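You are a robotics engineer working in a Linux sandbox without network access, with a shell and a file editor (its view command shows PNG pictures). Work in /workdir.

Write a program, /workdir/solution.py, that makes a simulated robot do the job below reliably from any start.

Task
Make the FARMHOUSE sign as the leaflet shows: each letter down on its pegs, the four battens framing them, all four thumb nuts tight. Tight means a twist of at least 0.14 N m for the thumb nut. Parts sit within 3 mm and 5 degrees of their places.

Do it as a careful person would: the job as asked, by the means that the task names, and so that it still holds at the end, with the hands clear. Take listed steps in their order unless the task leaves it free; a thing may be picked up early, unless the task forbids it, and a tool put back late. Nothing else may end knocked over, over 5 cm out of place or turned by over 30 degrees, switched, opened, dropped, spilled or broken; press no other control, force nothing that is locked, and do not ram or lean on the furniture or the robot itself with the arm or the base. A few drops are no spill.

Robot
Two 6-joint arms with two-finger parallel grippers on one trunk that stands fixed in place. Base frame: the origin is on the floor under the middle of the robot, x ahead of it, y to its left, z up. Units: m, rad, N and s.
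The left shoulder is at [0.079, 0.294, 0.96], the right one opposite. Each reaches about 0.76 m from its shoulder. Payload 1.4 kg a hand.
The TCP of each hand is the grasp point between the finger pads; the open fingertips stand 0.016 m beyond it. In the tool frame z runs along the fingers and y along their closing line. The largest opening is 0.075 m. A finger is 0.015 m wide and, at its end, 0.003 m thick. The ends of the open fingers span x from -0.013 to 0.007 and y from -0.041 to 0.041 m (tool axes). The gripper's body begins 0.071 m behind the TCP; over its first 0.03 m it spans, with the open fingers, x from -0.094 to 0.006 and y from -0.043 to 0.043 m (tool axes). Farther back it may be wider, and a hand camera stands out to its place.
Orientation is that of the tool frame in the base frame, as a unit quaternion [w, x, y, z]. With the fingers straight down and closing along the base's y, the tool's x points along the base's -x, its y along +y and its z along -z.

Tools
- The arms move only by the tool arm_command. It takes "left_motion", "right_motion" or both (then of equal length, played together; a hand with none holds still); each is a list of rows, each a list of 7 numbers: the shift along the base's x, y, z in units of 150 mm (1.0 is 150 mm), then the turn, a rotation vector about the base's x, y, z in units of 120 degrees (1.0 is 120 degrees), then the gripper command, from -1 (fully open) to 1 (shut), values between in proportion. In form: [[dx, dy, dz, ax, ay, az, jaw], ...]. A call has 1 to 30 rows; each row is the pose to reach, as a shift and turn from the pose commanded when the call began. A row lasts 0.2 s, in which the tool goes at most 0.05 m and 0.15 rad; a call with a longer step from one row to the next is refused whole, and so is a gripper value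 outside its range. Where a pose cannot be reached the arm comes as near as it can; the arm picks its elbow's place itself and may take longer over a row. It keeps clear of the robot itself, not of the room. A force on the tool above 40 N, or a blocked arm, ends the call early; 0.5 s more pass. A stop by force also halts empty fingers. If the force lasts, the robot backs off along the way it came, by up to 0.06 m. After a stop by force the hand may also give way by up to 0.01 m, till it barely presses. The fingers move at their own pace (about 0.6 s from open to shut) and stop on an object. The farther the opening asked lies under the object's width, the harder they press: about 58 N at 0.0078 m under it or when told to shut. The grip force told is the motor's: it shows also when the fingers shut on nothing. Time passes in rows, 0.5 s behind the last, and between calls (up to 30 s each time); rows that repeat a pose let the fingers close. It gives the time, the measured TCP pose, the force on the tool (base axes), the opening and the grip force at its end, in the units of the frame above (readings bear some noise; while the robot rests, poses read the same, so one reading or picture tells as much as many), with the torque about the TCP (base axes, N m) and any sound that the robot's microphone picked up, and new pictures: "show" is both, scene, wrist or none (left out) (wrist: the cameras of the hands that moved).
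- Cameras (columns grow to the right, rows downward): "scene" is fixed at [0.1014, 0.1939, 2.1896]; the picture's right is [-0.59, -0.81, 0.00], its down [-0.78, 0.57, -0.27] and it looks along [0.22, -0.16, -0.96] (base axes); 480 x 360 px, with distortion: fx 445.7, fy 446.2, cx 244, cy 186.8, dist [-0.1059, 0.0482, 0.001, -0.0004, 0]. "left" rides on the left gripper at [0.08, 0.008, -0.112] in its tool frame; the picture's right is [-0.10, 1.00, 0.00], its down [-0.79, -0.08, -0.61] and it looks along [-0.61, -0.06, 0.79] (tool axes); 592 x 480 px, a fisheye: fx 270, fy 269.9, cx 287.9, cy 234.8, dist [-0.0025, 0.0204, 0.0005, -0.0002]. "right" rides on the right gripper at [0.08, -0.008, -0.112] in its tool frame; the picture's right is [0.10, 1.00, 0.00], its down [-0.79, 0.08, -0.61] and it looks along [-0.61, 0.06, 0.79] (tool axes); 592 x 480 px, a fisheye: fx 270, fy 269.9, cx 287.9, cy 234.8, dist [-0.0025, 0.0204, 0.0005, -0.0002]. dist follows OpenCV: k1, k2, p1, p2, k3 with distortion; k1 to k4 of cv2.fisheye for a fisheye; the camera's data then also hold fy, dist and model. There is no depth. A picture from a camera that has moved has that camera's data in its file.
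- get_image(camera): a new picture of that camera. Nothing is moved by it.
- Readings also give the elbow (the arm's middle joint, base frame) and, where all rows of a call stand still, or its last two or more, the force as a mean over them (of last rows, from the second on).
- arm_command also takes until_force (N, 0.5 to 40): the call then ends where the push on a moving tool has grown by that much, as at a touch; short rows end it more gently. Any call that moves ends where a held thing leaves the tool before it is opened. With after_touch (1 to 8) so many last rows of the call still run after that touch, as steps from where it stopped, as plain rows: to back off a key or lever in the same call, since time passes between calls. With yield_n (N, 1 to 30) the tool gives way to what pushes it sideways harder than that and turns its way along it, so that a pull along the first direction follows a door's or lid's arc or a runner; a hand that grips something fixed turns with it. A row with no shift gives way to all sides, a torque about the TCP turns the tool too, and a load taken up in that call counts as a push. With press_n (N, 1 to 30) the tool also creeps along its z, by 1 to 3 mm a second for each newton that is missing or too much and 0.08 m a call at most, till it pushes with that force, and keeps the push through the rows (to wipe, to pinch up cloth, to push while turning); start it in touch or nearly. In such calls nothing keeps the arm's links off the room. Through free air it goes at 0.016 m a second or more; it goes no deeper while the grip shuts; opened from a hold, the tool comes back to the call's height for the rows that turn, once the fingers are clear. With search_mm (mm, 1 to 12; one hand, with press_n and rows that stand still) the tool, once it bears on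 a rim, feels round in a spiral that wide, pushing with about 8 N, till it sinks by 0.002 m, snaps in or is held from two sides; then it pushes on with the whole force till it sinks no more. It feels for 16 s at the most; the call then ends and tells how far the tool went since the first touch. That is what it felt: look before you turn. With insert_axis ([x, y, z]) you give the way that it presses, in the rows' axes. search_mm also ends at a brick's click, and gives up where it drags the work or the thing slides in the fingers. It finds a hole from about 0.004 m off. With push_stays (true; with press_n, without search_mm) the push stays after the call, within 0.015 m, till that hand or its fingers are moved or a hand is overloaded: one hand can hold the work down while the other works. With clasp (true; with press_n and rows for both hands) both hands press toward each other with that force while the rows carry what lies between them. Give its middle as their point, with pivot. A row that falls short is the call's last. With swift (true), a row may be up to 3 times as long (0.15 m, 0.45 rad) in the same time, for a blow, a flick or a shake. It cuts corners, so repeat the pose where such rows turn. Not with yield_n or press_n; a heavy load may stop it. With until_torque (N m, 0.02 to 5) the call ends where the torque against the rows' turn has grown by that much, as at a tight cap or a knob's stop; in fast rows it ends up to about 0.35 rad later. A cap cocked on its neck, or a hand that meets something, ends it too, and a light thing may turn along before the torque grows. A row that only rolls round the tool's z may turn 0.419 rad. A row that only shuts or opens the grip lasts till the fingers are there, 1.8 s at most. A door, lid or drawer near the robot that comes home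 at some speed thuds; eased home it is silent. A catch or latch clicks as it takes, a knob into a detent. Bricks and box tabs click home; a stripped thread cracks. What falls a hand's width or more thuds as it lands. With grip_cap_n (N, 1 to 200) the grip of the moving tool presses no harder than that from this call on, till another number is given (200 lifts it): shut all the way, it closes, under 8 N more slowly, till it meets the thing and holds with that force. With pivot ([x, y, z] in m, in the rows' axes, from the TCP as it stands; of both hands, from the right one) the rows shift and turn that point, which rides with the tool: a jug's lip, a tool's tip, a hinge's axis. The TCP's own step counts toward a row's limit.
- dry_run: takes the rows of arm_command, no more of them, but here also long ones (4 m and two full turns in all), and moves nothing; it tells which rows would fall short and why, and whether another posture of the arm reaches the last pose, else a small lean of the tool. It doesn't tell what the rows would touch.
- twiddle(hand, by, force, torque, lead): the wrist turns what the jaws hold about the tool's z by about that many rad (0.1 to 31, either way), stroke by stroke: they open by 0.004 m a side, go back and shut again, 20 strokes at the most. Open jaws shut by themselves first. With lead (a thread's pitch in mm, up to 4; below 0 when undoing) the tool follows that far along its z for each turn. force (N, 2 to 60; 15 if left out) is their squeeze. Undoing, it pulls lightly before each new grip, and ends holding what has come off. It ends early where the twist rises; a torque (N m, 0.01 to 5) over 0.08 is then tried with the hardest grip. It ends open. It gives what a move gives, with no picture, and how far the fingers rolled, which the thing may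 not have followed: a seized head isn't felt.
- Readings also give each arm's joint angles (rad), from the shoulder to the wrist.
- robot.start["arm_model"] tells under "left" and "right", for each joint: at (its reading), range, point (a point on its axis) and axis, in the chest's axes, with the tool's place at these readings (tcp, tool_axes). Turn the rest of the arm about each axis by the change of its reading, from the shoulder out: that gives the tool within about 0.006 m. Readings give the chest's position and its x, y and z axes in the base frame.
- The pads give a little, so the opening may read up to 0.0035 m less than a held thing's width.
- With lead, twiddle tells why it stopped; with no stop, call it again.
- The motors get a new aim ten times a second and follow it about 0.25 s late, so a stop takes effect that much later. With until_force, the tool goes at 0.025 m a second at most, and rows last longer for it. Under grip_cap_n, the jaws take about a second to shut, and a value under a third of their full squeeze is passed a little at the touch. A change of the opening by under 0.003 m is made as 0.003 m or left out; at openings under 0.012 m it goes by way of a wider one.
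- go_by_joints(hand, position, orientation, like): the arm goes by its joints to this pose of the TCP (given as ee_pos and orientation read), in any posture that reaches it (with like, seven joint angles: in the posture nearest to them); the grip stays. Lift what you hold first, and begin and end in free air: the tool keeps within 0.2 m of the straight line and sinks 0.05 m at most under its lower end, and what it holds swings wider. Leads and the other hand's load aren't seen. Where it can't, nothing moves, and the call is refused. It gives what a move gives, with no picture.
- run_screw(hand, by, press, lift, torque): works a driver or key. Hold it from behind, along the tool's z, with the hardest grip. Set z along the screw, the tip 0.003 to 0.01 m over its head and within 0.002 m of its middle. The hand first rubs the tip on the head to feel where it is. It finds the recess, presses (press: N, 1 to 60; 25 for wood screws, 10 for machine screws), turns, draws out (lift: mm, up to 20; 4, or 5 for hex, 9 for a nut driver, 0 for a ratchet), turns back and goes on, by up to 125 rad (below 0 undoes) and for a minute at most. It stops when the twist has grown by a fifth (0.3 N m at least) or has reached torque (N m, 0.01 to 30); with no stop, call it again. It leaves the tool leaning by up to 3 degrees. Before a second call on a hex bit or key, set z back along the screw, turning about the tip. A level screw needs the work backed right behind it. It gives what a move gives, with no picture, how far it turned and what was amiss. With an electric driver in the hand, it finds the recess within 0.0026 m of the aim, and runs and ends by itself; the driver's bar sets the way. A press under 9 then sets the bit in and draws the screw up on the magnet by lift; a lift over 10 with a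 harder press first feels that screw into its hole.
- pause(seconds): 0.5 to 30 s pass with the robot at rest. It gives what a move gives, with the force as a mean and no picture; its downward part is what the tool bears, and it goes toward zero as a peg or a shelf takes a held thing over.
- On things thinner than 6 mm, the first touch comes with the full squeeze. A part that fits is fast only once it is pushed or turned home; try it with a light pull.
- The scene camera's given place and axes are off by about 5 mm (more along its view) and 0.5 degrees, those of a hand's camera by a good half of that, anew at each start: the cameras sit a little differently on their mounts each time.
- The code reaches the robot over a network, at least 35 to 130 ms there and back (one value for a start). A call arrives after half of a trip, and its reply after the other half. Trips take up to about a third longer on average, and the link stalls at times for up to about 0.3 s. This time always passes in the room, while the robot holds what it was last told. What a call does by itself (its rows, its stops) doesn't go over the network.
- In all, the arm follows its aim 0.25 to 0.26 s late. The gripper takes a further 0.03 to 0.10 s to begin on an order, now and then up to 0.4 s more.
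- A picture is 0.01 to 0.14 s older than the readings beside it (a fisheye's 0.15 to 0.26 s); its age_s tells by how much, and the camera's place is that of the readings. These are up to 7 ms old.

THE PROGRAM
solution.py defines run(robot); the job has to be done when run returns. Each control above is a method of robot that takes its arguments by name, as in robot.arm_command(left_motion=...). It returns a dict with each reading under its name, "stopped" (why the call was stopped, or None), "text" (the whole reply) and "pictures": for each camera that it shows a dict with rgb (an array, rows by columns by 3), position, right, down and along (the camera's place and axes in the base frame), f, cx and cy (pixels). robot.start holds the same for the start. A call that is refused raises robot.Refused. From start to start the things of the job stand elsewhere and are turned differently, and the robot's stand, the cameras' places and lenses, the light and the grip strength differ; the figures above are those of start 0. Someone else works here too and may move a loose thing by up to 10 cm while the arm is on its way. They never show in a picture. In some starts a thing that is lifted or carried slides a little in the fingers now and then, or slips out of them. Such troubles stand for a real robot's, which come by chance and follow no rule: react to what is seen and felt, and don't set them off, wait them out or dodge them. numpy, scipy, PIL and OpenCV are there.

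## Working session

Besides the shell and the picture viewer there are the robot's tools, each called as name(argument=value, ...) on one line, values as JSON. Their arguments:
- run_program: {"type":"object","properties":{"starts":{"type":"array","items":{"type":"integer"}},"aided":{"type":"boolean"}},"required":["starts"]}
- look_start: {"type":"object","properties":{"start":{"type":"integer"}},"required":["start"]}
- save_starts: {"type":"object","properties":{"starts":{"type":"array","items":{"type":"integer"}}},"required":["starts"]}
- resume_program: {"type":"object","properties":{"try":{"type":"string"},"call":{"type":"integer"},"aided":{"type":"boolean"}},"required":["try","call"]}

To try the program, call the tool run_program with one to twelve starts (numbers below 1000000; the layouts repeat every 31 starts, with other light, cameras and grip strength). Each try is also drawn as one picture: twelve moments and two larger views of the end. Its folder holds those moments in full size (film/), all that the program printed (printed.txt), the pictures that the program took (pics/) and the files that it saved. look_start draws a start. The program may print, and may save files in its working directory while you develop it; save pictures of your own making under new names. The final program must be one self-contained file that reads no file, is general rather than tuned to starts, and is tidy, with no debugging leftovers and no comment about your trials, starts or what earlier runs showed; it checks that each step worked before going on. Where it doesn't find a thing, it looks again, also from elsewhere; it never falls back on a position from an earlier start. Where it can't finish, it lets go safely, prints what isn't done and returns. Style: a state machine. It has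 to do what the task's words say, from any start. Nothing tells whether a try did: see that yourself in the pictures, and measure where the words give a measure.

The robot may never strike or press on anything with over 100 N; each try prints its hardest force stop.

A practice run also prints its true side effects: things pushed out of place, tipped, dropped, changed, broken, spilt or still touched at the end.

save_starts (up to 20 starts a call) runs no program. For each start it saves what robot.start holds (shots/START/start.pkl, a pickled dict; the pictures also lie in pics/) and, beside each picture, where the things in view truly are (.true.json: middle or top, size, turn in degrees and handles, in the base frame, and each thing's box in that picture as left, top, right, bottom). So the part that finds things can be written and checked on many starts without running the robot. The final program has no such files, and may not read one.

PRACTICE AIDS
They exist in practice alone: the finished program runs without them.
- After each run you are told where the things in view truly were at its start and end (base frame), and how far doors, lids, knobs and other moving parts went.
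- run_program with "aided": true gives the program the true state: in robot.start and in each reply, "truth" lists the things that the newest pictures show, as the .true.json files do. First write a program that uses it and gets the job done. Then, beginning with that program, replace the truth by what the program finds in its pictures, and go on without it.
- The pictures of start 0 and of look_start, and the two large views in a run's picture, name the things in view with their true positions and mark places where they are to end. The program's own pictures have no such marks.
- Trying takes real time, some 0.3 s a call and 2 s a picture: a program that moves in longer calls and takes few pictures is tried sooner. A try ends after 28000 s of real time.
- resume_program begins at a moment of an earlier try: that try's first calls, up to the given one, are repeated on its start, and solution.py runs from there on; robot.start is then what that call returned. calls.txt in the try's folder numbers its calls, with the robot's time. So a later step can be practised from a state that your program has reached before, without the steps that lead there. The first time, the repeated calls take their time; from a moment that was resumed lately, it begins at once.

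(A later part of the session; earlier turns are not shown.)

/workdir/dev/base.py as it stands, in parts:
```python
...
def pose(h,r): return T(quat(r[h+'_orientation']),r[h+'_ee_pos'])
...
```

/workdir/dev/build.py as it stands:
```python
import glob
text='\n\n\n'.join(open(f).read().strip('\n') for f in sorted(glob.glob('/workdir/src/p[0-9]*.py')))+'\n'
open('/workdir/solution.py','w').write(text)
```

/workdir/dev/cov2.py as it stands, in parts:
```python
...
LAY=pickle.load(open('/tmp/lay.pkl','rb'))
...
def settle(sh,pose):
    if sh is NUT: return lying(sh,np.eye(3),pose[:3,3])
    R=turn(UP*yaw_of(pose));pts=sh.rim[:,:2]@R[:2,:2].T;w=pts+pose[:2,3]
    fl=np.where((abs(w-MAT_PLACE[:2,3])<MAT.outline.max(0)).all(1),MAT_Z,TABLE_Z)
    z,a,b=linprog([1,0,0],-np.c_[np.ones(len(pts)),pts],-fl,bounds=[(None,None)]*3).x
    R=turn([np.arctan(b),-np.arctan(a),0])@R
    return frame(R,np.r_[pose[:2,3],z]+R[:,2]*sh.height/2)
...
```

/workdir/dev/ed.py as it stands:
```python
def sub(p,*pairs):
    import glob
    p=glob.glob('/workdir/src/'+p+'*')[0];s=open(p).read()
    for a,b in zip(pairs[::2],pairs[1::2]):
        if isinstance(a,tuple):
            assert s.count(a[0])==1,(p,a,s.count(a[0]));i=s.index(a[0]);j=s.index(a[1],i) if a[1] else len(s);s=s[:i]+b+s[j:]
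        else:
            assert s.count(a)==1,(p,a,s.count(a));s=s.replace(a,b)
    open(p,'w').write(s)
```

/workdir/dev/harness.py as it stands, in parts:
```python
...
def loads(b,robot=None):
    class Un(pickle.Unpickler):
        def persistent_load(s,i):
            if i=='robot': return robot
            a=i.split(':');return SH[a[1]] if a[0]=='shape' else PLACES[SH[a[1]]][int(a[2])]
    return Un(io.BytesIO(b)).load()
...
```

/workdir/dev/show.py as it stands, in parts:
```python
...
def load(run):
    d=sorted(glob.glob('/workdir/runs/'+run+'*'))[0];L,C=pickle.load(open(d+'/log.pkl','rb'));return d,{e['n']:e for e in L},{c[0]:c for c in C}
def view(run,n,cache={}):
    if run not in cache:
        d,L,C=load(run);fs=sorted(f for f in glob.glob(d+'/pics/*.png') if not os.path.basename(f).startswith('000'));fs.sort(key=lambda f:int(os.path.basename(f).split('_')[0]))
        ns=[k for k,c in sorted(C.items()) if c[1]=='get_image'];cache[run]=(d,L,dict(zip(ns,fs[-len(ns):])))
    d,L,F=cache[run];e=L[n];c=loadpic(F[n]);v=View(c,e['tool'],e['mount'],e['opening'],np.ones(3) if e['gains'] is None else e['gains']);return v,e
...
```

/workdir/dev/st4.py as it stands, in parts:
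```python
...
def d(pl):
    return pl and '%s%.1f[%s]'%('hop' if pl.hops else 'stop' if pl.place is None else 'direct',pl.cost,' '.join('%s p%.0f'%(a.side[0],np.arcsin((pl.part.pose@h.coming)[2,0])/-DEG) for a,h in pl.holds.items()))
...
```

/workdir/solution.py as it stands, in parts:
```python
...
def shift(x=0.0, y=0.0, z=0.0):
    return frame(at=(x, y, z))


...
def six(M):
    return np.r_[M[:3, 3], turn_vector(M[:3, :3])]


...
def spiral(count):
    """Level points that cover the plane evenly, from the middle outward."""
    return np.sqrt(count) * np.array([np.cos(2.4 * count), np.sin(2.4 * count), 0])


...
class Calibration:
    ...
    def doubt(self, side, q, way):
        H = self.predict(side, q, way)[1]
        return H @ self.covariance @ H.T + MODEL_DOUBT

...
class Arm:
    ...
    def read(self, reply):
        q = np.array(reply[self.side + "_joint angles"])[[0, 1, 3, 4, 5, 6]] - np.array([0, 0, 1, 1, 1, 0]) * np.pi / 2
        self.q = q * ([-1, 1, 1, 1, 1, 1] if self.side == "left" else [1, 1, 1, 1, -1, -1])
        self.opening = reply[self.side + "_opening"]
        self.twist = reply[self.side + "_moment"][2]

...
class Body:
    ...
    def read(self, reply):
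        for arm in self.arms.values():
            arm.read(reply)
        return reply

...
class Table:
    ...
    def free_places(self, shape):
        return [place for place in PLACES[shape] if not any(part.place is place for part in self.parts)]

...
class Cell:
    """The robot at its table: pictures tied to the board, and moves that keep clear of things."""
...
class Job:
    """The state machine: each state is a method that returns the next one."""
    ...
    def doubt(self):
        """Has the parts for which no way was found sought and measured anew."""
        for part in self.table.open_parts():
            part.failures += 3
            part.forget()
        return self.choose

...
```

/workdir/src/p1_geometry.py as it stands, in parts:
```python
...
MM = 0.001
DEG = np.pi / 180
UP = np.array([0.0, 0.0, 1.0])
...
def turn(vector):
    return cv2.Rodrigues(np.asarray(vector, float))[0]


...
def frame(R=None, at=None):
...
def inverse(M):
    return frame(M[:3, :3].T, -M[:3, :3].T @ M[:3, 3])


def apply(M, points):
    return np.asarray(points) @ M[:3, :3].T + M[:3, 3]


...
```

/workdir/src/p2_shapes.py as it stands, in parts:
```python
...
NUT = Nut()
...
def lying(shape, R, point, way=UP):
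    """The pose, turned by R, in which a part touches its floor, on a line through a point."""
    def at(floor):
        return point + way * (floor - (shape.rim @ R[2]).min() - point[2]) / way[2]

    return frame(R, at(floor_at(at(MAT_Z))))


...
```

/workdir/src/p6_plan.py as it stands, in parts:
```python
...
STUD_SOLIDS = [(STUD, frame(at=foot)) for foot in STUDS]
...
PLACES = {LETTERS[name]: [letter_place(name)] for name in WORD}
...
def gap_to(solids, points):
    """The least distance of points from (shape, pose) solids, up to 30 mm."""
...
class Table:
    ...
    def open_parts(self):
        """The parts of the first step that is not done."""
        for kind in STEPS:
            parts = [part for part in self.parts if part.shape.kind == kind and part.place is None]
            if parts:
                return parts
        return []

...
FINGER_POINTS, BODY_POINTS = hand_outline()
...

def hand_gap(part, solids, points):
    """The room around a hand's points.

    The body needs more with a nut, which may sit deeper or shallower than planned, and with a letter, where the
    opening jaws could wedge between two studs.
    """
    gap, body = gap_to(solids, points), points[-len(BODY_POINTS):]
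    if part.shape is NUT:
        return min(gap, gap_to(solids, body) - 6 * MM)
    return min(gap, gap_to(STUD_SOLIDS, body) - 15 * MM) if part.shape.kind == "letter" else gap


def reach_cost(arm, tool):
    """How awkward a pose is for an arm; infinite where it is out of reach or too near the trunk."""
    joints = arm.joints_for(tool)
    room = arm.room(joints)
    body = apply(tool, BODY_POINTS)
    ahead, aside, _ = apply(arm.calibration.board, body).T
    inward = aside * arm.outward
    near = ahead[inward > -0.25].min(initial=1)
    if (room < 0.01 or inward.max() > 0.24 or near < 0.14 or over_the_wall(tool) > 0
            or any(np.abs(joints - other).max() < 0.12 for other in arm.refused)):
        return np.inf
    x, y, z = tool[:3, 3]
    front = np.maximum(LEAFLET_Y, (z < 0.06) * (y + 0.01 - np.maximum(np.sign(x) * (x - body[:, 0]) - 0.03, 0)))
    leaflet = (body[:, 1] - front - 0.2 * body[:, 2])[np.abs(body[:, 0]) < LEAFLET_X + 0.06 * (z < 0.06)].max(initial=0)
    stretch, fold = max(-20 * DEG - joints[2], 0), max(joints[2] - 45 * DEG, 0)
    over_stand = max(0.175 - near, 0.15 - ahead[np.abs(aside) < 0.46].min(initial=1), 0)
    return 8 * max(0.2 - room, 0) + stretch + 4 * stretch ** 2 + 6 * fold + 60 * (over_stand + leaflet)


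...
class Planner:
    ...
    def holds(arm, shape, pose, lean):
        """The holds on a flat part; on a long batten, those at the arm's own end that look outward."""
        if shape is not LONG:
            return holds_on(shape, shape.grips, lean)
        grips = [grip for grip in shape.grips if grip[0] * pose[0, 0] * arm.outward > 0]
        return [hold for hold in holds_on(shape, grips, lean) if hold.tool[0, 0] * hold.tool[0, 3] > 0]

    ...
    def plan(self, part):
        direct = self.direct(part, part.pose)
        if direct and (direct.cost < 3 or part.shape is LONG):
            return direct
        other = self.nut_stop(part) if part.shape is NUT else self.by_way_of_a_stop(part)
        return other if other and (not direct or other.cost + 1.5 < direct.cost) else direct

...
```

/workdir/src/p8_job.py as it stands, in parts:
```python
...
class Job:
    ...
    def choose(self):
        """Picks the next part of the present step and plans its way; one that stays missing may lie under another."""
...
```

```bash
cd /workdir; python3 - <<'E'
import json,glob
for f in sorted(glob.glob('shots/177/pics/*.true.json')):
    j=json.load(open(f))
    for t in (j if isinstance(j,list) else j.get('things',j)):
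        print(f[-16:-10],{k:v for k,v in t.items() if k not in('box','handles')})
E
cat dev/cov1.py
```

```text
0_left {'name': 'short batten', 'centre': [0.387, 0.409, 0.745], 'size': [0.134, 0.02, 0.018], 'yaw': -41.0, 'tilt': 7, 'foot_top_z': [0.73, 0.761]}
0_left {'name': 'tin f letter', 'centre': [0.242, 0.133, 0.746], 'size': [0.043, 0.058, 0.016], 'yaw': -88.0, 'tilt': 0, 'foot_top_z': [0.738, 0.754]}
0_left {'name': 'tin a letter', 'centre': [0.206, 0.257, 0.746], 'size': [0.048, 0.058, 0.016], 'yaw': -20.0, 'tilt': 0, 'foot_top_z': [0.738, 0.754]}
0_left {'name': 'long batten', 'centre': [0.524, -0.043, 0.747], 'size': [0.6, 0.02, 0.018], 'yaw': -90.0, 'tilt': 0, 'foot_top_z': [0.738, 0.756]}
0_left {'name': 'tin r letter', 'centre': [0.235, 0.354, 0.746], 'size': [0.046, 0.058, 0.016], 'yaw': 13.0, 'tilt': 0, 'foot_top_z': [0.738, 0.754]}
0_left {'name': 'tin h letter', 'centre': [0.204, 0.049, 0.746], 'size': [0.046, 0.058, 0.016], 'yaw': -165.0, 'tilt': 0, 'foot_top_z': [0.738, 0.754]}
0_left {'name': 'short batten', 'centre': [0.517, -0.452, 0.747], 'size': [0.134, 0.02, 0.018], 'yaw': 64.0, 'tilt': 0, 'foot_top_z': [0.738, 0.756]}
0_left {'name': 'tin o letter', 'centre': [0.231, -0.234, 0.746], 'size': [0.046, 0.058, 0.016], 'yaw': 120.0, 'tilt': 0, 'foot_top_z': [0.738, 0.754]}
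0_left {'name': 'tin u letter', 'centre': [0.43, -0.449, 0.746], 'size': [0.046, 0.058, 0.016], 'yaw': 177.0, 'tilt': 0, 'foot_top_z': [0.738, 0.754]}
0_left {'name': 'long batten', 'centre': [0.474, -0.023, 0.747], 'size': [0.6, 0.02, 0.018], 'yaw': -90.0, 'tilt': 0, 'foot_top_z': [0.738, 0.756]}
0_left {'name': 'tin s letter', 'centre': [0.213, -0.145, 0.746], 'size': [0.046, 0.058, 0.016], 'yaw': -125.0, 'tilt': 0, 'foot_top_z': [0.738, 0.754]}
0_left {'name': 'tin e letter', 'centre': [0.2, -0.444, 0.747], 'size': [0.043, 0.058, 0.016], 'yaw': -15.0, 'tilt': 19, 'foot_top_z': [0.73, 0.763]}
0_left {'name': 'tin m letter', 'centre': [0.242, -0.033, 0.746], 'size': [0.05, 0.058, 0.016], 'yaw': -92.0, 'tilt': 0, 'foot_top_z': [0.738, 0.754]}
0_left {'name': 'thumb nut', 'centre': [0.663, 0.294, 0.739], 'size': [0.022, 0.022, 0.018], 'yaw': 57.0, 'tilt': 0, 'foot_top_z': [0.73, 0.748]}
0_left {'name': 'thumb nut', 'centre': [0.572, -0.26, 0.739], 'size': [0.022, 0.022, 0.018], 'yaw': -85.0, 'tilt': 0, 'foot_top_z': [0.73, 0.748]}
0_left {'name': 'thumb nut', 'centre': [0.479, 0.395, 0.747], 'size': [0.022, 0.022, 0.018], 'yaw': 104.0, 'tilt': 0, 'foot_top_z': [0.738, 0.756]}
_right {'name': 'short batten', 'centre': [0.387, 0.409, 0.745], 'size': [0.134, 0.02, 0.018], 'yaw': -41.0, 'tilt': 7, 'foot_top_z': [0.73, 0.761]}
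_right {'name': 'tin f letter', 'centre': [0.242, 0.133, 0.746], 'size': [0.043, 0.058, 0.016], 'yaw': -88.0, 'tilt': 0, 'foot_top_z': [0.738, 0.754]}
_right {'name': 'tin a letter', 'centre': [0.206, 0.257, 0.746], 'size': [0.048, 0.058, 0.016], 'yaw': -20.0, 'tilt': 0, 'foot_top_z': [0.738, 0.754]}
_right {'name': 'long batten', 'centre': [0.524, -0.043, 0.747], 'size': [0.6, 0.02, 0.018], 'yaw': -90.0, 'tilt': 0, 'foot_top_z': [0.738, 0.756]}
_right {'name': 'tin r letter', 'centre': [0.235, 0.354, 0.746], 'size': [0.046, 0.058, 0.016], 'yaw': 13.0, 'tilt': 0, 'foot_top_z': [0.738, 0.754]}
_right {'name': 'tin h letter', 'centre': [0.204, 0.049, 0.746], 'size': [0.046, 0.058, 0.016], 'yaw': -165.0, 'tilt': 0, 'foot_top_z': [0.738, 0.754]}
_right {'name': 'short batten', 'centre': [0.517, -0.452, 0.747], 'size': [0.134, 0.02, 0.018], 'yaw': 64.0, 'tilt': 0, 'foot_top_z': [0.738, 0.756]}
_right {'name': 'tin o letter', 'centre': [0.231, -0.234, 0.746], 'size': [0.046, 0.058, 0.016], 'yaw': 120.0, 'tilt': 0, 'foot_top_z': [0.738, 0.754]}
_right {'name': 'tin u letter', 'centre': [0.43, -0.449, 0.746], 'size': [0.046, 0.058, 0.016], 'yaw': 177.0, 'tilt': 0, 'foot_top_z': [0.738, 0.754]}
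_right {'name': 'long batten', 'centre': [0.474, -0.023, 0.747], 'size': [0.6, 0.02, 0.018], 'yaw': -90.0, 'tilt': 0, 'foot_top_z': [0.738, 0.756]}
_right {'name': 'tin s letter', 'centre': [0.213, -0.145, 0.746], 'size': [0.046, 0.058, 0.016], 'yaw': -125.0, 'tilt': 0, 'foot_top_z': [0.738, 0.754]}
_right {'name': 'tin e letter', 'centre': [0.2, -0.444, 0.747], 'size': [0.043, 0.058, 0.016], 'yaw': -15.0, 'tilt': 19, 'foot_top_z': [0.73, 0.763]}
_right {'name': 'tin m letter', 'centre': [0.242, -0.033, 0.746], 'size': [0.05, 0.058, 0.016], 'yaw': -92.0, 'tilt': 0, 'foot_top_z': [0.738, 0.754]}
_right {'name': 'thumb nut', 'centre': [0.663, 0.294, 0.739], 'size': [0.022, 0.022, 0.018], 'yaw': 57.0, 'tilt': 0, 'foot_top_z': [0.73, 0.748]}
_right {'name': 'thumb nut', 'centre': [0.572, -0.26, 0.739], 'size': [0.022, 0.022, 0.018], 'yaw': -85.0, 'tilt': 0, 'foot_top_z': [0.73, 0.748]}
_right {'name': 'thumb nut', 'centre': [0.479, 0.395, 0.747], 'size': [0.022, 0.022, 0.018], 'yaw': 104.0, 'tilt': 0, 'foot_top_z': [0.738, 0.756]}
_scene {'name': 'short batten', 'centre': [0.387, 0.409, 0.745], 'size': [0.134, 0.02, 0.018], 'yaw': -41.0, 'tilt': 7, 'foot_top_z': [0.73, 0.761]}
_scene {'name': 'tin f letter', 'centre': [0.242, 0.133, 0.746], 'size': [0.043, 0.058, 0.016], 'yaw': -88.0, 'tilt': 0, 'foot_top_z': [0.738, 0.754]}
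_scene {'name': 'tin a letter', 'centre': [0.206, 0.257, 0.746], 'size': [0.048, 0.058, 0.016], 'yaw': -20.0, 'tilt': 0, 'foot_top_z': [0.738, 0.754]}
_scene {'name': 'long batten', 'centre': [0.524, -0.043, 0.747], 'size': [0.6, 0.02, 0.018], 'yaw': -90.0, 'tilt': 0, 'foot_top_z': [0.738, 0.756]}
_scene {'name': 'tin r letter', 'centre': [0.235, 0.354, 0.746], 'size': [0.046, 0.058, 0.016], 'yaw': 13.0, 'tilt': 0, 'foot_top_z': [0.738, 0.754]}
_scene {'name': 'tin h letter', 'centre': [0.204, 0.049, 0.746], 'size': [0.046, 0.058, 0.016], 'yaw': -165.0, 'tilt': 0, 'foot_top_z': [0.738, 0.754]}
_scene {'name': 'short batten', 'centre': [0.517, -0.452, 0.747], 'size': [0.134, 0.02, 0.018], 'yaw': 64.0, 'tilt': 0, 'foot_top_z': [0.738, 0.756]}
_scene {'name': 'tin o letter', 'centre': [0.231, -0.234, 0.746], 'size': [0.046, 0.058, 0.016], 'yaw': 120.0, 'tilt': 0, 'foot_top_z': [0.738, 0.754]}
_scene {'name': 'tin u letter', 'centre': [0.43, -0.449, 0.746], 'size': [0.046, 0.058, 0.016], 'yaw': 177.0, 'tilt': 0, 'foot_top_z': [0.738, 0.754]}
_scene {'name': 'long batten', 'centre': [0.474, -0.023, 0.747], 'size': [0.6, 0.02, 0.018], 'yaw': -90.0, 'tilt': 0, 'foot_top_z': [0.738, 0.756]}
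_scene {'name': 'tin s letter', 'centre': [0.213, -0.145, 0.746], 'size': [0.046, 0.058, 0.016], 'yaw': -125.0, 'tilt': 0, 'foot_top_z': [0.738, 0.754]}
_scene {'name': 'tin e letter', 'centre': [0.2, -0.444, 0.747], 'size': [0.043, 0.058, 0.016], 'yaw': -15.0, 'tilt': 19, 'foot_top_z': [0.73, 0.763]}
_scene {'name': 'tin m letter', 'centre': [0.242, -0.033, 0.746], 'size': [0.05, 0.058, 0.016], 'yaw': -92.0, 'tilt': 0, 'foot_top_z': [0.738, 0.754]}
_scene {'name': 'thumb nut', 'centre': [0.663, 0.294, 0.739], 'size': [0.022, 0.022, 0.018], 'yaw': 57.0, 'tilt': 0, 'foot_top_z': [0.73, 0.748]}
_scene {'name': 'thumb nut', 'centre': [0.572, -0.26, 0.739], 'size': [0.022, 0.022, 0.018], 'yaw': -85.0, 'tilt': 0, 'foot_top_z': [0.73, 0.748]}
_scene {'name': 'thumb nut', 'centre': [0.479, 0.395, 0.747], 'size': [0.022, 0.022, 0.018], 'yaw': 104.0, 'tilt': 0, 'foot_top_z': [0.738, 0.756]}
from show import *
from harness import loads
P={}
for d in sorted(glob.glob('/workdir/runs/0[23]*')):
    try: CK=pickle.load(open(d+'/ck.pkl','rb'))
    except Exception: continue
    s=int(d.split('start')[-1].split('_')[0])%31
    ks=[k for k in sorted(CK) if CK[k][2] in('vet','approach')]
    if not ks or CK[min(CK)][2]!='wake': continue
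    try: j=loads(CK[ks[0]][3])
    except Exception as e: continue
    P[s]=(j.cell.calibration.state[:4].copy(),[(p.shape.name,p.pose) for p in j.table.parts if p.pose is not None])
pickle.dump(P,open('/tmp/lay.pkl','wb'));print(len(P))
for s in sorted(P): print(s,P[s][0])
im=np.full((800,1400,3),255,np.uint8);px=lambda p:np.int32(np.c_[700+p[:,0]*1000,500-p[:,1]*1000])
for sh,pose in((BOARD,np.eye(4)),(MAT,MAT_PLACE)): cv2.polylines(im,[px(apply(pose,at_height(sh.outline,0)))],True,(0,0,0))
for s in P:
    for n,p in P[s][1]:
        sh=SH[n];cv2.polylines(im,[px(apply(p,at_height(sh.outline,0)))],True,{'letter':(0,0,255),'nut':(0,0,0),'short batten':(255,0,0),'long batten':(255,160,0)}[sh.kind])
save('o',im)
```

```bash
cd /workdir/dev; cat > st5.py <<'E'
from st4 import *
import json
def run1(a):
    s,state,noise=a;rng=np.random.default_rng(noise)
    j=loads(B);j.cell.calibration.state[:4]=state;j.planner.tried=[];Bi=inverse(j.cell.calibration.board)
    for p in j.table.parts: p.place=None;p.pose=None;p.failures=0
    T={}
    for f in glob.glob('/workdir/shots/%d/pics/*.true.json'%s):
        x=json.load(open(f))
        for t in (x if isinstance(x,list) else x.get('things',x)): T[t['name'],tuple(t['centre'])]=t
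    for t in T.values():
        n=t['name'];n=n[4].upper() if n.startswith('tin') else n
        if n not in SH: continue
        p=[p for p in j.table.parts if p.shape is SH[n] and p.pose is None][0]
        p.pose=Bi@frame(turn(UP*t['yaw']*DEG),np.array(t['centre'])+np.r_[rng.normal(0,.002,2),0]*bool(noise))
        p.pose=settle(p.shape,p.pose) if t['tilt'] else lying(p.shape,p.pose[:3,:3],p.pose[:3,3])
    log=[]
    for k in range(20):
        if j.table.open_parts()[0].shape.kind!='letter': break
        st=j.choose().__name__
        if st=='vet':
            pl=j.plan;log.append(pl.part.shape.name+':'+d(pl)+(mm(pl.goal[:2,3],0) if pl.place is None else ''));pl.part.pose=pl.goal;pl.part.place=pl.place;pl.part.failures+=pl.place is None
        else: log.append(st+str([p.shape.name for p in j.table.open_parts()]));break
    return a[0],a[2],log
if __name__=='__main__':
    A=[(177,(.367,-.03,.75,-np.pi/2),n) for n in range(3)]+[(10,LAY[10][0],0)]
    for s,n,log in Pool(2).imap(run1,A): print(s,n,*log,flush=True)
E
timeout 240 python3 st5.py
```

```text
177 0 H:direct1.3[l p10] M:direct0.3[l p10] O:direct1.1[r p-12] R:direct1.1[l p-12] U:direct0.1[r p10] A:direct1.4[l p-12] S:direct1.7[r p-12] F:direct0.4[l p-0] E:direct2.9[r p-23]
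177 1 H:direct1.3[l p10] M:direct0.3[l p10] O:direct1.5[r p-12] R:direct1.0[l p-12] U:direct0.1[r p10] A:direct1.2[l p-12] S:direct1.7[r p-12] F:direct0.4[l p-0] E:direct2.1[r p-12]
177 2 H:direct1.2[l p10] M:direct0.3[l p10] O:direct1.1[r p-12] R:direct1.1[l p-12] U:direct0.1[r p10] A:direct1.1[l p-12] S:direct1.6[r p-12] F:direct0.4[l p-0] E:direct2.8[r p-23]
10 0 H:direct2.0[r p-12] M:direct0.4[r p-0] O:direct0.5[r p-12] R:direct0.1[l p10] A:direct0.6[r p30] S:direct0.7[r p-12] F:direct0.9[l p-18] U:direct2.1[r p10] E:direct5.1[r p-0]
```

```bash
cd /workdir/dev; cat > st6.py <<'E'
from st5 import *
def run2(name):
    s=177;j=loads(B);j.cell.calibration.state[:4]=(.367,-.03,.75,-np.pi/2);j.planner.tried=[];Bi=inverse(j.cell.calibration.board)
    for p in j.table.parts: p.place=None;p.pose=None;p.failures=0
    T={}
    for f in glob.glob('/workdir/shots/%d/pics/*.true.json'%s):
        x=json.load(open(f))
        for t in (x if isinstance(x,list) else x.get('things',x)): T[t['name'],tuple(t['centre'])]=t
    for t in T.values():
        n=t['name'];n=n[4].upper() if n.startswith('tin') else n
        if n not in SH: continue
        p=[p for p in j.table.parts if p.shape is SH[n] and p.pose is None][0]
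        p.pose=Bi@frame(turn(UP*t['yaw']*DEG),np.array(t['centre']))
        p.pose=settle(p.shape,p.pose) if t['tilt'] else lying(p.shape,p.pose[:3,:3],p.pose[:3,3])
        if n in 'FRMOU': p.pose=p.place=PLACES[p.shape][0]
    part=[p for p in j.table.parts if p.shape.name==name][0];log=[]
    for k in range(5):
        pl=j.planner.plan(part)
        if not pl: log.append('none');break
        (a,h),=pl.holds.items();tool=pl.goal@h.tool
        log.append(d(pl)+mm(pl.goal[:2,3],0)+' w%.0f studgap%.0f'%(h.width*1e3,1e3*gap_to(STUD_SOLIDS,apply(tool,BODY_POINTS))))
        if pl.place is None:
            keep=part.pose;part.pose=pl.goal;log[-1]+=' then '+str(d(j.planner.plan(part)));part.pose=keep
        j.planner.tried.append((a.side,part.pose@h.coming))
    return name,log
if __name__=='__main__':
    for n,log in Pool(2).imap(run2,'SAHE'): print(n,*log,sep='\n   ',flush=True)
E
timeout 240 python3 st6.py; sed -n 186,200p ../runs/035_start177/calls.txt
```

```text
S
   direct1.7[r p-12](180,0) w58 studgap30
   direct2.0[l p40](180,0) w58 studgap30
   direct2.2[r p-12](180,0) w45 studgap30
   direct2.4[r p-0](180,0) w58 studgap30
   direct2.8[r p-24](180,0) w58 studgap30
A
   direct1.4[l p-12](-180,0) w58 studgap30
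   direct3.4[l p-12](-180,0) w58 studgap30
   direct3.7[l p-0](-180,0) w58 studgap30
   direct5.4[l p-12](-180,0) w58 studgap30
   direct5.7[l p-0](-180,0) w58 studgap30
H
   direct1.3[l p10](0,0) w46 studgap30
   direct2.2[r p40](0,0) w46 studgap30
   direct2.2[r p20](0,0) w46 studgap30
   stop1.4[l p-12](-20,-118) w46 studgap30 then direct0.1[l p10]
   direct3.0[r p-12](0,0) w58 studgap30
E
   direct2.9[r p-23](240,0) w58 studgap19
   direct4.7[r p0](240,0) w58 studgap30
   direct4.9[r p-23](240,0) w58 studgap19
   direct6.7[r p0](240,0) w58 studgap30
   direct6.8[r p12](240,0) w58 studgap30
186 281.9 s arm_command
187 281.9 s dry_run
188 282.1 s dry_run
189 282.2 s dry_run
190 282.3 s dry_run
191 286.5 s arm_command
192 287.9 s arm_command
193 288.1 s get_image
194 289.7 s arm_command
195 289.8 s get_image
196 290.7 s arm_command
197 291.6 s go_by_joints
198 292.7 s pause
199 294.3 s arm_command
200 298.3 s arm_command
```

```bash
cd /workdir/dev; cat > x44.py <<'E'
from ed import sub
sub('p6',
('def hand_gap(part, solids, points):','def reach_cost('),
'''def hand_gap(part, solids, points):
    """The room around a hand's points.

    The body needs more with a nut, which may sit deeper or shallower than planned. With a letter the hand keeps well
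    off the studs, lest the opening jaws wedge between two of them.
    """
    gap, body = gap_to(solids, points), points[-len(BODY_POINTS):]
    if part.shape is NUT:
        return min(gap, gap_to(solids, body) - 6 * MM)
    if part.shape.kind == "letter":
        return min(gap, gap_to(STUD_SOLIDS, points) - 8 * MM, gap_to(STUD_SOLIDS, body) - 15 * MM)
    return gap


''')
E
python3 x44.py; cd ..; python3 dev/build.py; python3 dev/lint.py; cd dev; sed -i "s/apply(tool,BODY_POINTS)/apply(tool,hand_points(h.width+8*MM))/" st6.py; timeout 240 python3 st6.py; timeout 100 python3 st5.py
```

```text
unused []
unknown attrs set()
long []
S
   direct1.7[r p-12](180,0) w58 studgap30
   direct2.0[l p40](180,0) w58 studgap30
   direct2.2[r p-12](180,0) w45 studgap30
   direct2.4[r p-0](180,0) w58 studgap30
   direct2.8[r p-24](180,0) w58 studgap30
A
   direct1.4[l p-12](-180,0) w58 studgap30
   direct3.4[l p-12](-180,0) w58 studgap30
   direct3.7[l p-0](-180,0) w58 studgap30
   direct5.4[l p-12](-180,0) w58 studgap30
   direct5.7[l p-0](-180,0) w58 studgap30
H
   direct1.3[l p10](0,0) w46 studgap30
   direct2.2[r p40](0,0) w46 studgap30
   direct2.2[r p20](0,0) w46 studgap30
   stop1.4[l p-12](-20,-118) w46 studgap30 then direct0.1[l p10]
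   direct3.0[r p-12](0,0) w58 studgap30
E
   direct5.3[r p0](240,0) w58 studgap10
   direct6.8[r p12](240,0) w58 studgap13
   stop5.6[r p-23](260,-118) w58 studgap27 then direct2.4[r p-0]
   direct7.3[r p0](240,0) w58 studgap10
   direct8.8[r p12](240,0) w58 studgap13
177 0 H:direct1.3[l p10] M:direct0.3[l p10] O:direct1.1[r p-12] R:direct1.1[l p-12] U:direct0.1[r p10] A:direct1.4[l p-12] S:direct1.7[r p-12] F:direct0.4[l p-0] E:direct5.3[r p0]
177 1 H:direct1.3[l p10] M:direct0.3[l p10] O:direct1.5[r p-12] R:direct1.0[l p-12] U:direct0.1[r p10] A:direct1.2[l p-12] S:direct1.7[r p-12] F:direct0.4[l p-0] E:direct2.7[r p-12]
177 2 H:direct1.2[l p10] M:direct0.3[l p10] O:direct1.1[r p-12] R:direct1.1[l p-12] U:direct0.1[r p10] A:direct1.1[l p-12] S:direct1.6[r p-12] F:direct0.4[l p-0] E:direct5.3[r p0]
10 0 H:direct2.0[r p-12] M:direct0.4[r p-0] O:direct0.5[r p-12] R:direct0.1[l p10] A:direct0.6[r p30] S:direct0.7[r p-12] F:direct0.9[l p-18] E:direct5.1[r p-0] U:direct5.8[r p20]
```

```bash
cd /workdir/dev; cat > st7.py <<'E'
from st5 import *
def run3(s):
    j=loads(B);j.cell.calibration.state[:4]=LAY[s][0];j.planner.tried=[]
    for p in j.table.parts: p.place=None;p.pose=None;p.failures=0
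    for n,pose in LAY[s][1]:
        [p for p in j.table.parts if p.shape is SH[n] and p.pose is None][0].pose=pose
    log=[]
    for k in range(20):
        if j.table.open_parts()[0].shape.kind!='letter': break
        st=j.choose().__name__
        if st=='vet':
            pl=j.plan;log.append(pl.part.shape.name+':'+d(pl).replace('direct',''));pl.part.pose=pl.goal;pl.part.place=pl.place;pl.part.failures+=pl.place is None
        else: log.append(st+str([p.shape.name for p in j.table.open_parts()]));break
    return s,log
if __name__=='__main__':
    for s,log in Pool(2).imap(run3,sorted(LAY)): print(s,*log,flush=True)
E
timeout 200 python3 st7.py
```

```text
0 H:0.1[r p10] M:0.3[l p20] O:0.1[r p10] R:0.1[l p10] U:0.3[r p10] A:0.1[l p10] S:0.2[r p0] F:0.3[l p-9] E:1.3[r p0]
1 H:0.1[r p10] M:0.1[r p10] O:0.2[r p-0] R:0.8[l p20] A:0.3[l p20] S:0.2[r p-0] F:0.3[l p10] E:1.5[r p25] U:stop1.0[r p20] U:0.1[r p10]
2 H:0.1[r p10] M:0.1[r p10] O:0.6[r p-0] R:0.8[l p10] U:0.3[r p-0] A:0.5[l p-12] S:0.1[r p10] F:0.6[l p5] E:0.3[r p10]
3 H:0.3[r p20] M:0.3[l p20] O:0.4[r p10] R:0.1[l p10] A:0.5[l p10] S:0.1[r p10] F:0.3[l p10] E:0.3[r p10] U:stop0.1[r p10] U:0.1[r p10]
4 H:0.1[r p10] M:0.7[r p10] O:0.1[r p-2] R:0.9[r p40] U:0.5[r p-12] A:0.9[l p-12] S:0.4[r p0] F:0.3[l p10] E:0.3[r p10]
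5 H:0.6[l p30] M:0.3[l p20] O:0.8[r p20] R:0.3[l p10] A:0.1[l p10] S:0.3[r p-0] F:0.8[l p5] E:0.3[r p10] U:stop0.6[r p23] U:0.3[r p20]
6 H:0.1[r p10] M:0.3[r p20] O:0.1[r p10] R:0.7[l p10] U:0.1[r p10] A:0.8[l p-12] S:0.1[r p10] F:1.3[l p20] E:1.6[r p2]
7 H:0.1[r p10] M:0.5[l p20] O:0.2[r p-0] R:1.0[l p10] U:0.5[r p-0] A:0.5[l p-12] F:0.3[l p10] E:1.4[r p-12] S:2.1[r p-16]
8 H:0.2[r p10] M:0.1[r p10] O:0.1[r p10] R:0.4[l p20] U:1.0[r p0] A:1.0[l p10] S:0.5[r p3] F:1.2[r p38] E:3.0[r p40]
9 H:0.6[r p30] O:0.3[r p20] R:0.4[l p20] U:0.3[r p10] A:0.4[l p20] S:0.1[r p10] F:0.4[l p20] E:0.3[r p10] M:stop0.6[l p10] M:0.6[l p30]
10 H:1.6[r p20] M:0.4[r p-0] O:0.9[r p-12] R:0.1[l p10] A:0.3[r p10] S:0.7[r p-12] F:0.7[l p-19] U:2.1[r p0] E:2.2[r p-0]
12 H:0.1[r p10] M:0.3[r p10] O:0.1[r p10] R:0.3[l p10] A:0.7[l p-12] S:0.1[r p10] F:0.7[l p20] E:0.9[r p-0] U:stop0.1[r p10] U:0.1[r p10]
13 H:0.1[r p10] M:0.1[r p10] O:0.1[r p10] R:1.4[l p30] U:0.1[r p10] S:0.2[r p0] F:0.4[l p10] E:0.3[r p10] A:2.4[l p40]
14 H:0.1[r p10] M:0.1[l p10] R:0.2[l p0] U:0.7[r p10] A:0.9[l p10] S:0.1[r p10] F:0.3[l p10] E:1.0[r p-12] O:2.2[l p27]
15 H:0.1[r p10] M:0.1[l p10] O:0.2[r p-0] R:0.9[l p-0] U:0.9[r p-12] A:1.6[l p-12] S:0.1[r p10] F:0.3[l p10] E:0.7[r p-12]
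16 H:0.1[r p10] M:0.5[r p10] O:0.1[r p10] R:1.2[l p20] U:0.1[r p10] A:0.1[l p10] S:0.1[r p10] F:0.3[l p10] E:0.3[r p3]
17 H:0.2[r p10] M:0.5[r p20] O:0.1[r p10] R:0.3[l p10] U:0.3[r p10] A:0.2[l p-7] S:0.1[r p10] F:0.3[l p10] E:0.3[r p10]
18 H:0.2[r p10] M:0.2[l p10] O:0.2[r p-0] R:0.9[l p-12] U:0.1[r p10] A:0.3[l p0] S:0.1[r p10] F:0.3[l p10] E:4.4[r p10]
19 H:0.1[r p10] M:0.3[l p10] O:0.7[r p3] R:0.3[l p10] A:0.7[l p10] S:0.2[r p0] F:0.4[l p0] E:1.0[r p0] U:stop0.9[r p10] U:0.3[r p-0]
20 H:0.1[r p10] M:0.3[r p20] O:0.1[r p10] R:0.3[l p10] A:0.3[l p-0] S:0.1[r p10] F:0.3[l p10] E:0.3[r p10] U:stop0.1[r p10] U:0.1[r p10]
21 H:1.4[l p10] M:0.3[l p10] O:0.7[r p-12] R:1.2[l p-12] A:0.1[l p10] S:0.1[r p10] F:0.3[l p10] E:0.3[r p10] U:stop0.5[r p0] U:0.2[r p10]
23 H:1.0[l p20] M:0.3[l p20] O:0.6[r p20] R:1.3[l p30] U:0.3[r p20] A:0.1[l p10] S:0.1[r p10] F:0.5[l p13] E:0.3[r p10]
24 H:0.3[r p10] O:0.2[r p10] R:0.1[l p10] A:0.1[l p10] S:0.1[r p10] F:0.3[l p10] E:0.3[r p10] U:stop0.1[r p10] U:0.1[r p10] M:2.4[l p-12]
25 H:0.3[l p20] M:0.1[l p10] O:0.3[r p20] R:0.3[l p10] U:0.1[r p10] A:0.2[l p10] S:0.1[r p10] F:0.5[l p0] E:0.3[r p10]
26 H:1.0[r p30] M:0.1[r p10] O:0.2[r p-0] R:1.4[l p10] U:0.1[r p10] A:0.1[l p10] S:0.5[r p-12] F:0.3[l p10] E:0.3[r p15]
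27 H:0.1[r p10] M:0.3[r p10] O:0.2[r p-0] R:0.6[l p10] U:0.2[r p0] A:0.7[l p-12] S:0.1[r p10] F:0.3[l p10] E:0.3[r p-3]
29 H:0.2[r p10] O:0.4[r p-0] R:0.3[l p10] U:0.1[r p20] A:0.2[l p-0] S:0.5[r p-4] F:0.3[l p10] E:1.0[r p0] M:stop0.4[r p10] M:0.3[l p20]
```

```bash
cd /workdir; for r in 030 031 032 033 034 035; do for d in runs/${r}_*; do echo -n "$d $(stat -c %y $d/solution.py | cut -c12-19) $(stat -c %y $d/calls.txt | cut -c12-19) $(wc -l < $d/calls.txt) "; ls $d/pics/*.png | wc -l; done; done; cp -r src old/src_036; python3 -c "
import ast;ast.parse(open('solution.py').read())"; diff runs/035_start177/solution.py solution.py
```

```text
runs/030_start64 16:07:38 00:00:00 897 220
runs/030_start65 16:06:52 00:00:00 1037 268
runs/030_start67 16:06:04 00:00:00 745 269
runs/030_start71 16:06:03 00:00:00 528 160
runs/030_start74 16:07:39 00:00:00 850 288
runs/030_start75 16:06:53 00:00:00 1119 315
runs/030_start76 16:06:03 00:00:00 871 232
runs/030_start79 16:06:05 00:00:00 1086 292
runs/030_start82 16:07:39 00:00:00 1312 354
runs/030_start85 16:06:52 00:00:00 1328 417
runs/030_start88 16:07:35 00:00:00 1291 538
runs/030_start89 16:06:48 00:00:00 916 239
runs/031_start16 18:12:50 00:00:00 192 64
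runs/031_start32 18:12:06 00:00:00 275 93
runs/031_start39 18:12:46 00:00:00 209 51
runs/031_start65 18:11:32 00:00:00 246 74
runs/031_start67 18:12:51 00:00:00 315 103
runs/031_start71 18:12:09 00:00:00 320 112
runs/031_start74 18:12:43 00:00:00 235 73
runs/031_start75 18:11:33 00:00:00 273 78
runs/031_start79 18:12:09 00:00:00 255 80
runs/031_start82 18:12:08 00:00:00 233 73
runs/031_start85 18:11:34 00:00:00 367 119
runs/031_start89 18:11:31 00:00:00 218 72
runs/032_start32 19:10:08 00:00:00 223 88
runs/032_start39 19:09:07 00:00:00 197 62
runs/032_start40 19:09:12 00:00:00 289 99
runs/032_start44 19:10:18 00:00:00 342 138
runs/032_start65 19:08:11 00:00:00 256 87
runs/032_start67 19:08:13 00:00:00 240 93
runs/032_start71 19:10:15 00:00:00 342 133
runs/032_start74 19:10:18 00:00:00 192 71
runs/032_start75 19:08:13 00:00:00 216 77
runs/032_start79 19:08:13 00:00:00 261 97
runs/032_start82 19:09:14 00:00:00 254 97
runs/032_start85 19:09:14 00:00:00 311 106
runs/033_start102 19:59:36 00:00:00 937 227
runs/033_start105 20:00:30 00:00:00 1027 353
runs/033_start106 19:58:47 00:00:00 868 206
runs/033_start112 20:00:27 00:00:00 832 201
runs/033_start113 19:58:48 00:00:00 1009 262
runs/033_start116 19:59:38 00:00:00 955 242
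runs/033_start118 19:59:38 00:00:00 1052 263
runs/033_start119 19:58:46 00:00:00 880 219
runs/033_start122 19:58:45 00:00:00 856 211
runs/033_start96 20:00:27 00:00:00 854 210
runs/033_start98 19:59:33 00:00:00 308 91
runs/033_start99 20:00:29 00:00:00 842 204
runs/034_start125 22:00:37 00:00:00 884 229
runs/034_start131 22:02:29 00:00:00 904 236
runs/034_start132 22:00:38 00:00:00 937 248
runs/034_start134 22:01:32 00:00:00 994 292
runs/034_start135 22:01:31 00:00:00 867 222
runs/034_start139 22:01:28 00:00:00 840 208
runs/034_start140 22:02:28 00:00:00 380 146
runs/034_start145 22:00:37 00:00:00 870 212
runs/034_start146 22:00:38 00:00:00 346 93
runs/034_start148 22:01:27 00:00:00 906 224
runs/034_start152 22:02:29 00:00:00 910 220
runs/034_start154 22:02:28 00:00:00 899 231
runs/035_start155 23:51:57 00:00:00 981 266
runs/035_start157 23:51:56 00:00:00 911 242
runs/035_start164 23:51:58 00:00:00 862 201
runs/035_start167 23:53:25 00:00:00 1012 249
runs/035_start171 23:52:41 00:00:00 784 194
runs/035_start172 23:51:58 00:00:00 860 206
runs/035_start175 23:52:42 00:00:00 751 224
runs/035_start177 23:52:38 00:00:00 282 71
runs/035_start178 23:52:41 00:00:00 937 219
runs/035_start182 23:53:30 00:00:00 900 233
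1295c1295,1296
< PINS = [(PIN, frame(at=foot)) for foot in PEGS] + [(STUD, frame(at=foot)) for foot in STUDS]
---
> STUD_SOLIDS = [(STUD, frame(at=foot)) for foot in STUDS]
> PINS = [(PIN, frame(at=foot)) for foot in PEGS] + STUD_SOLIDS
1467,1469c1468,1478
<     """The room around a hand's points. A nut may sit deeper or shallower than planned, so the body needs more."""
<     gap = gap_to(solids, points)
<     return min(gap, gap_to(solids, points[-len(BODY_POINTS):]) - 6 * MM) if part.shape is NUT else gap
---
>     """The room around a hand's points.
> 
>     The body needs more with a nut, which may sit deeper or shallower than planned. With a letter the hand keeps well
>     off the studs, lest the opening jaws wedge between two of them.
>     """
>     gap, body = gap_to(solids, points), points[-len(BODY_POINTS):]
>     if part.shape is NUT:
>         return min(gap, gap_to(solids, body) - 6 * MM)
>     if part.shape.kind == "letter":
>         return min(gap, gap_to(STUD_SOLIDS, points) - 8 * MM, gap_to(STUD_SOLIDS, body) - 15 * MM)
>     return gap
1556a1566,1577
> def holds_by_ends(pose):
>     """Holds from face to face on a nut that lies on its side."""
>     axis, centre = pose[:3, 2], pose[:3, 3]
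>     floor, heading = centre[2] + (NUT.rim @ pose[2, :3]).min(), np.arctan2(axis[1], axis[0])
>     for flip in (90, -90):
>         for skew in np.array([0, 10, -10, 20, -20]) * DEG:
>             for pitch in FETCHING_PITCHES:
>                 R = pointing(heading + flip * DEG + skew, pitch)
>                 tool = inverse(pose) @ tips_down(R, centre + R[:, 2] * 3 * MM, floor, NUT.height + 20 * MM)
>                 yield Hold(tool, tool, NUT.height, abs(pitch - SCREWING_PITCHES[0]) + 4 * abs(skew), (20,), True)
> 
> 
1561a1583
>         self.hops = False
1731a1754,1769
>     def hop(self, part):
>         """For a nut whose knob the mat's edge shields: a plan that takes it by its ends onto the mat, or None."""
>         pose, picks = part.pose, []
>         if abs(pose[2, 2]) > 0.7:
>             return None
>         for arm in self.arms:
>             costs = [(self.pick_cost(arm, part, pose, hold), hold) for hold in holds_by_ends(pose)]
>             picks.append({arm: sorted((pair for pair in costs if np.isfinite(pair[0])), key=lambda pair: pair[0])})
>         for spot in sorted(NUT_STOPS, key=lambda spot: norm(pose[:2, 3] - spot))[:4]:
>             plan = np.isfinite(self.onward_cost(part, spot, False)) and self.best(
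>                 part, picks, [(lying(NUT, pose[:3, :3], np.r_[spot, 0]), None)])
>             if plan:
>                 plan.hops = True
>                 return plan
>         return None
> 
1757a1796,1803
>     def nudge_nut(self, part):
>         """The same for a nut that allows no hold as it lies: it is drawn a little nearer or aside."""
>         arm = min(self.arms, key=lambda arm: norm(arm.offset(part.pose[:3, 3])))
>         back = -30 * MM * unit(arm.offset(part.pose[:3, 3]))
>         hooks = (self.hook(arm, part, turn(UP * aside * DEG) @ back, 17 * MM, 42 * DEG)
>                  for aside in np.roll((0, 50, -50), part.failures))
>         return next(filter(None, hooks), None)
> 
2230,2234c2276,2285
<         self.plan = self.planner.plan(part)
<         if not self.plan:
<             part.failures += 2
<             part.forget()
<         return self.vet if self.plan else self.choose
---
>         plan = self.planner.plan(part) or self.planner.hop(part)
>         if plan:
>             self.plan = plan
>             return self.vet
>         self.pull = part.failures > 2 and self.planner.nudge_nut(part)
>         if self.pull:
>             return self.drag
>         part.failures += 2
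>         part.forget()
>         return self.choose
2347c2398,2406
<         return self.carry
---
>         return self.hop if self.plan.hops else self.carry
> 
>     def hop(self):
>         """Sets a nut that is held by its ends down on the mat."""
>         way = (self.plan.goal - self.plan.part.pose)[:3, 3]
>         for rise, push in ((25 * MM, None), (5 * MM, None), (-2 * MM, -1.5 * UP)):
>             self.body.move({arm: shift(*(way + UP * rise)) @ tool for arm, tool in self.origins.items()},
>                            0.006, free=False, push=push)
>         return self.release
```

```bash
cd /workdir; python3 -c "
import cv2
im=cv2.imread('runs/035_start175/film.png');cv2.imwrite('v/o2.png',im[600:])"; sed -n 655,672p runs/035_start175/calls.txt; grep -n "class Calibration" -A28 solution.py
```

```text
655 1015.8 s arm_command
656 1016.9 s arm_command
657 1022.0 s arm_command
658 1023.6 s arm_command
659 1025.0 s arm_command
660 1025.1 s get_image
661 1027.1 s arm_command
662 1028.9 s arm_command
663 1033.9 s arm_command
664 1034.9 s arm_command
665 1036.9 s arm_command
666 1042.0 s arm_command
667 1043.2 s arm_command
668 1043.3 s get_image
669 1046.5 s arm_command
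670 1047.9 s arm_command
671 1048.0 s get_image
672 1053.7 s arm_command
956:class Calibration:
957-    """A Kalman filter over the board's pose and, for each arm, the errors of its readings.
958-
959-    An arm has six numbers each for joint offsets, the tool's seat, backlash and flex.
960-    """
961-
962-    def __init__(self):
963-        arm = np.r_[np.zeros(12), BACKLASH, FLEX]
964-        doubt = np.r_[[0.02] * 3, [0.06] * 3, [1.5 * MM] * 3, [0.006] * 3, [0.001] * 6, [0.02] * 6]
965-        self.state = np.r_[0.45, 0, 0.748, -np.pi / 2, arm, arm]
966-        self.covariance = np.diag(np.square(np.r_[0.2, 0.2, 0.01, 0.3, doubt, doubt]))
967-
968-    @staticmethod
969-    def place(side):
970-        start = 4 + 24 * SIDES.index(side)
971-        return slice(start, start + 24)
972-
973-    @property
974-    def board(self):
975-        return flat(*self.state[:4])
976-
977-    @staticmethod
978-    def weight_levers(side, q):
979-        M, J = forward(side, q, True)
980-        centre = M[:3, :3] @ [-0.044, 0, -0.1]
981-        return -(J[:3] + np.cross(J[3:].T, centre).T)[2]
982-
983-    def terms(self, side):
984-        return self.state[self.place(side)].reshape(4, 6)
```

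View /workdir/v/o2.png

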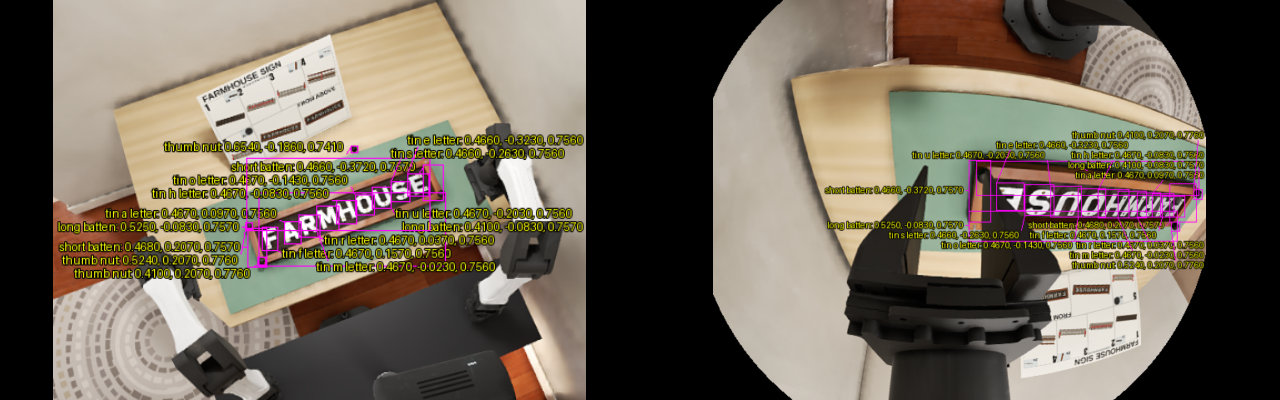

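```bash
cd /workdir; cp solution.py old/final_036.py; cat >> solution.py <<'E'


def run(robot):
    job = Job(robot)
    job.cell.calibration.state[:4] = (0.467, -0.083, 0.748, -np.pi / 2)
    job.cell.calibration.covariance[:4, :4] = np.diag(np.square([0.004, 0.004, 0.004, 0.005]))
    for part in job.table.parts[:-1]:
        part.pose = part.place = min(job.table.free_places(part.shape), key=lambda p: p[0, 3] + p[1, 3])
    nut = job.table.parts[-1]
    nut.last_seen, nut.failures = np.array([0.1, 0.187, -0.008]), 1
    job.survey_, job.surveys = job.survey, 0

    def survey():
        job.survey = job.survey_
        return job.choose
    job.survey, job.tighten = survey, job.finish
    state, count = job.wake, 0
    while state and count < 70:
        count += 1
        plan = job.plan
        print(state.__name__, nut.failures, None if nut.pose is None else (np.round(nut.pose[:3, 3] * 1000), np.round(nut.pose[:3, 2], 2)),
              plan and (plan.hops, round(plan.cost, 1), np.round(plan.goal[:3, 3] * 1000)), [round(a.opening, 4) for a in job.cell.arms], flush=True)
        try:
            state = state()
        except Exception as trouble:
            import traceback
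            print(traceback.format_exc()[-500:])
            state = job.recover
E
```

```text
(no output)
```

resume_program(try="035_start175", call=668)

```text
start 175: the program ran to its end; ended at 1075 s after 18 calls; force stops 0; side effects: none; picture: runs/037_start175/film.png
truly, at the start (base frame, m): short batten middle [0.647, 0.336, 0.746], turned 57.0 degrees; tin f letter middle [0.342, 0.083, 0.746], turned -88.0 degrees; tin a letter middle [0.324, 0.304, 0.746], turned 47.0 degrees; long batten middle [0.624, -0.093, 0.747], turned -90.0 degrees; tin r letter middle [0.411, 0.274, 0.746], turned 86.0 degrees; tin h letter middle [0.35, -0.011, 0.746], turned -171.0 degrees; short batten middle [0.562, -0.532, 0.745], turned -91.0 degrees; tin o letter middle [0.348, -0.262, 0.746], turned 161.0 degrees; tin u letter middle [0.358, -0.479, 0.746], turned 69.0 degrees; long batten middle [0.574, -0.073, 0.747], turned -90.0 degrees; tin s letter middle [0.342, -0.166, 0.746], turned -86.0 degrees; tin e letter middle [0.348, -0.368, 0.746], turned 28.0 degrees; tin m letter middle [0.342, -0.083, 0.746], turned -92.0 degrees; thumb nut middle [0.668, 0.156, 0.739], turned 61.0 degrees; thumb nut middle [0.672, -0.131, 0.739], turned 147.0 degrees; thumb nut middle [0.491, 0.328, 0.747], turned -131.0 degrees
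truly, at the end (base frame, m): short batten middle [0.468, 0.207, 0.757], turned 0.0 degrees; tin f letter middle [0.467, 0.157, 0.756], turned -90.0 degrees; tin a letter middle [0.467, 0.097, 0.756], turned -90.0 degrees; long batten middle [0.41, -0.083, 0.757], turned -90.0 degrees; tin r letter middle [0.467, 0.037, 0.756], turned -91.0 degrees; tin h letter middle [0.467, -0.083, 0.756], turned 90.0 degrees; short batten middle [0.466, -0.372, 0.757], turned 0.0 degrees; tin o letter middle [0.467, -0.143, 0.756], turned 90.0 degrees; tin u letter middle [0.467, -0.203, 0.756], turned -90.0 degrees; long batten middle [0.525, -0.083, 0.757], turned -90.0 degrees; tin s letter middle [0.466, -0.263, 0.756], turned -90.0 degrees; tin e letter middle [0.466, -0.323, 0.756], turned -90.0 degrees; tin m letter middle [0.467, -0.023, 0.756], turned -90.0 degrees; thumb nut middle [0.524, 0.207, 0.776], turned -65.0 degrees; thumb nut middle [0.654, -0.186, 0.741], turned 16.0 degrees; thumb nut middle [0.41, 0.207, 0.776], turned 53.0 degrees
wake 1 None None [0.0372, 0.0]
The board is not in sight.
finish 1 None None [0.0749, 0.0749]
report 1 None None [0.0749, 0.0749]
Not done: thumb nut, thumb nut, thumb nut, thumb nut
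```

```bash
cd /workdir; cat >> solution.py <<'E'


find_board = lambda *a: None
_tie = Cell.tie


def tie(self, arm, view, doubt, searches=((8, 5, 3, 2, 2), (4, 3, 2, 2))):
    fit = _tie(self, arm, view, doubt, searches)
    if np.trace(doubt[3:, 3:]) > 0.02 ** 2 and not (view.tied and fit.share > 0.8):
        base, best = view.tool, fit
        for count in range(1, 70):
            view.tool = shift(*(4 * MM * spiral(count))) @ base
            fit = _tie(self, arm, view, doubt, [(8, 8, 6, 4, 3, 2, 2)])
            best = max(best, fit, key=lambda f: f.share * min(f.count, 300))
            if best.share > 0.82 and best.count > 200:
                break
        view.tool, fit = base, best
        view.tied = fit.share > 0.7 and fit.count > 100
        print("  tie", arm.side, count, round(fit.share, 2), fit.count, np.round(six(inverse(base) @ fit.pose), 3), flush=True)
    return fit


Cell.tie = tie
E
sed -i 's/while state and count < 70:/while state and count < 26:/' solution.py; python3 -c "import solution"
```

```text
(no output)
```

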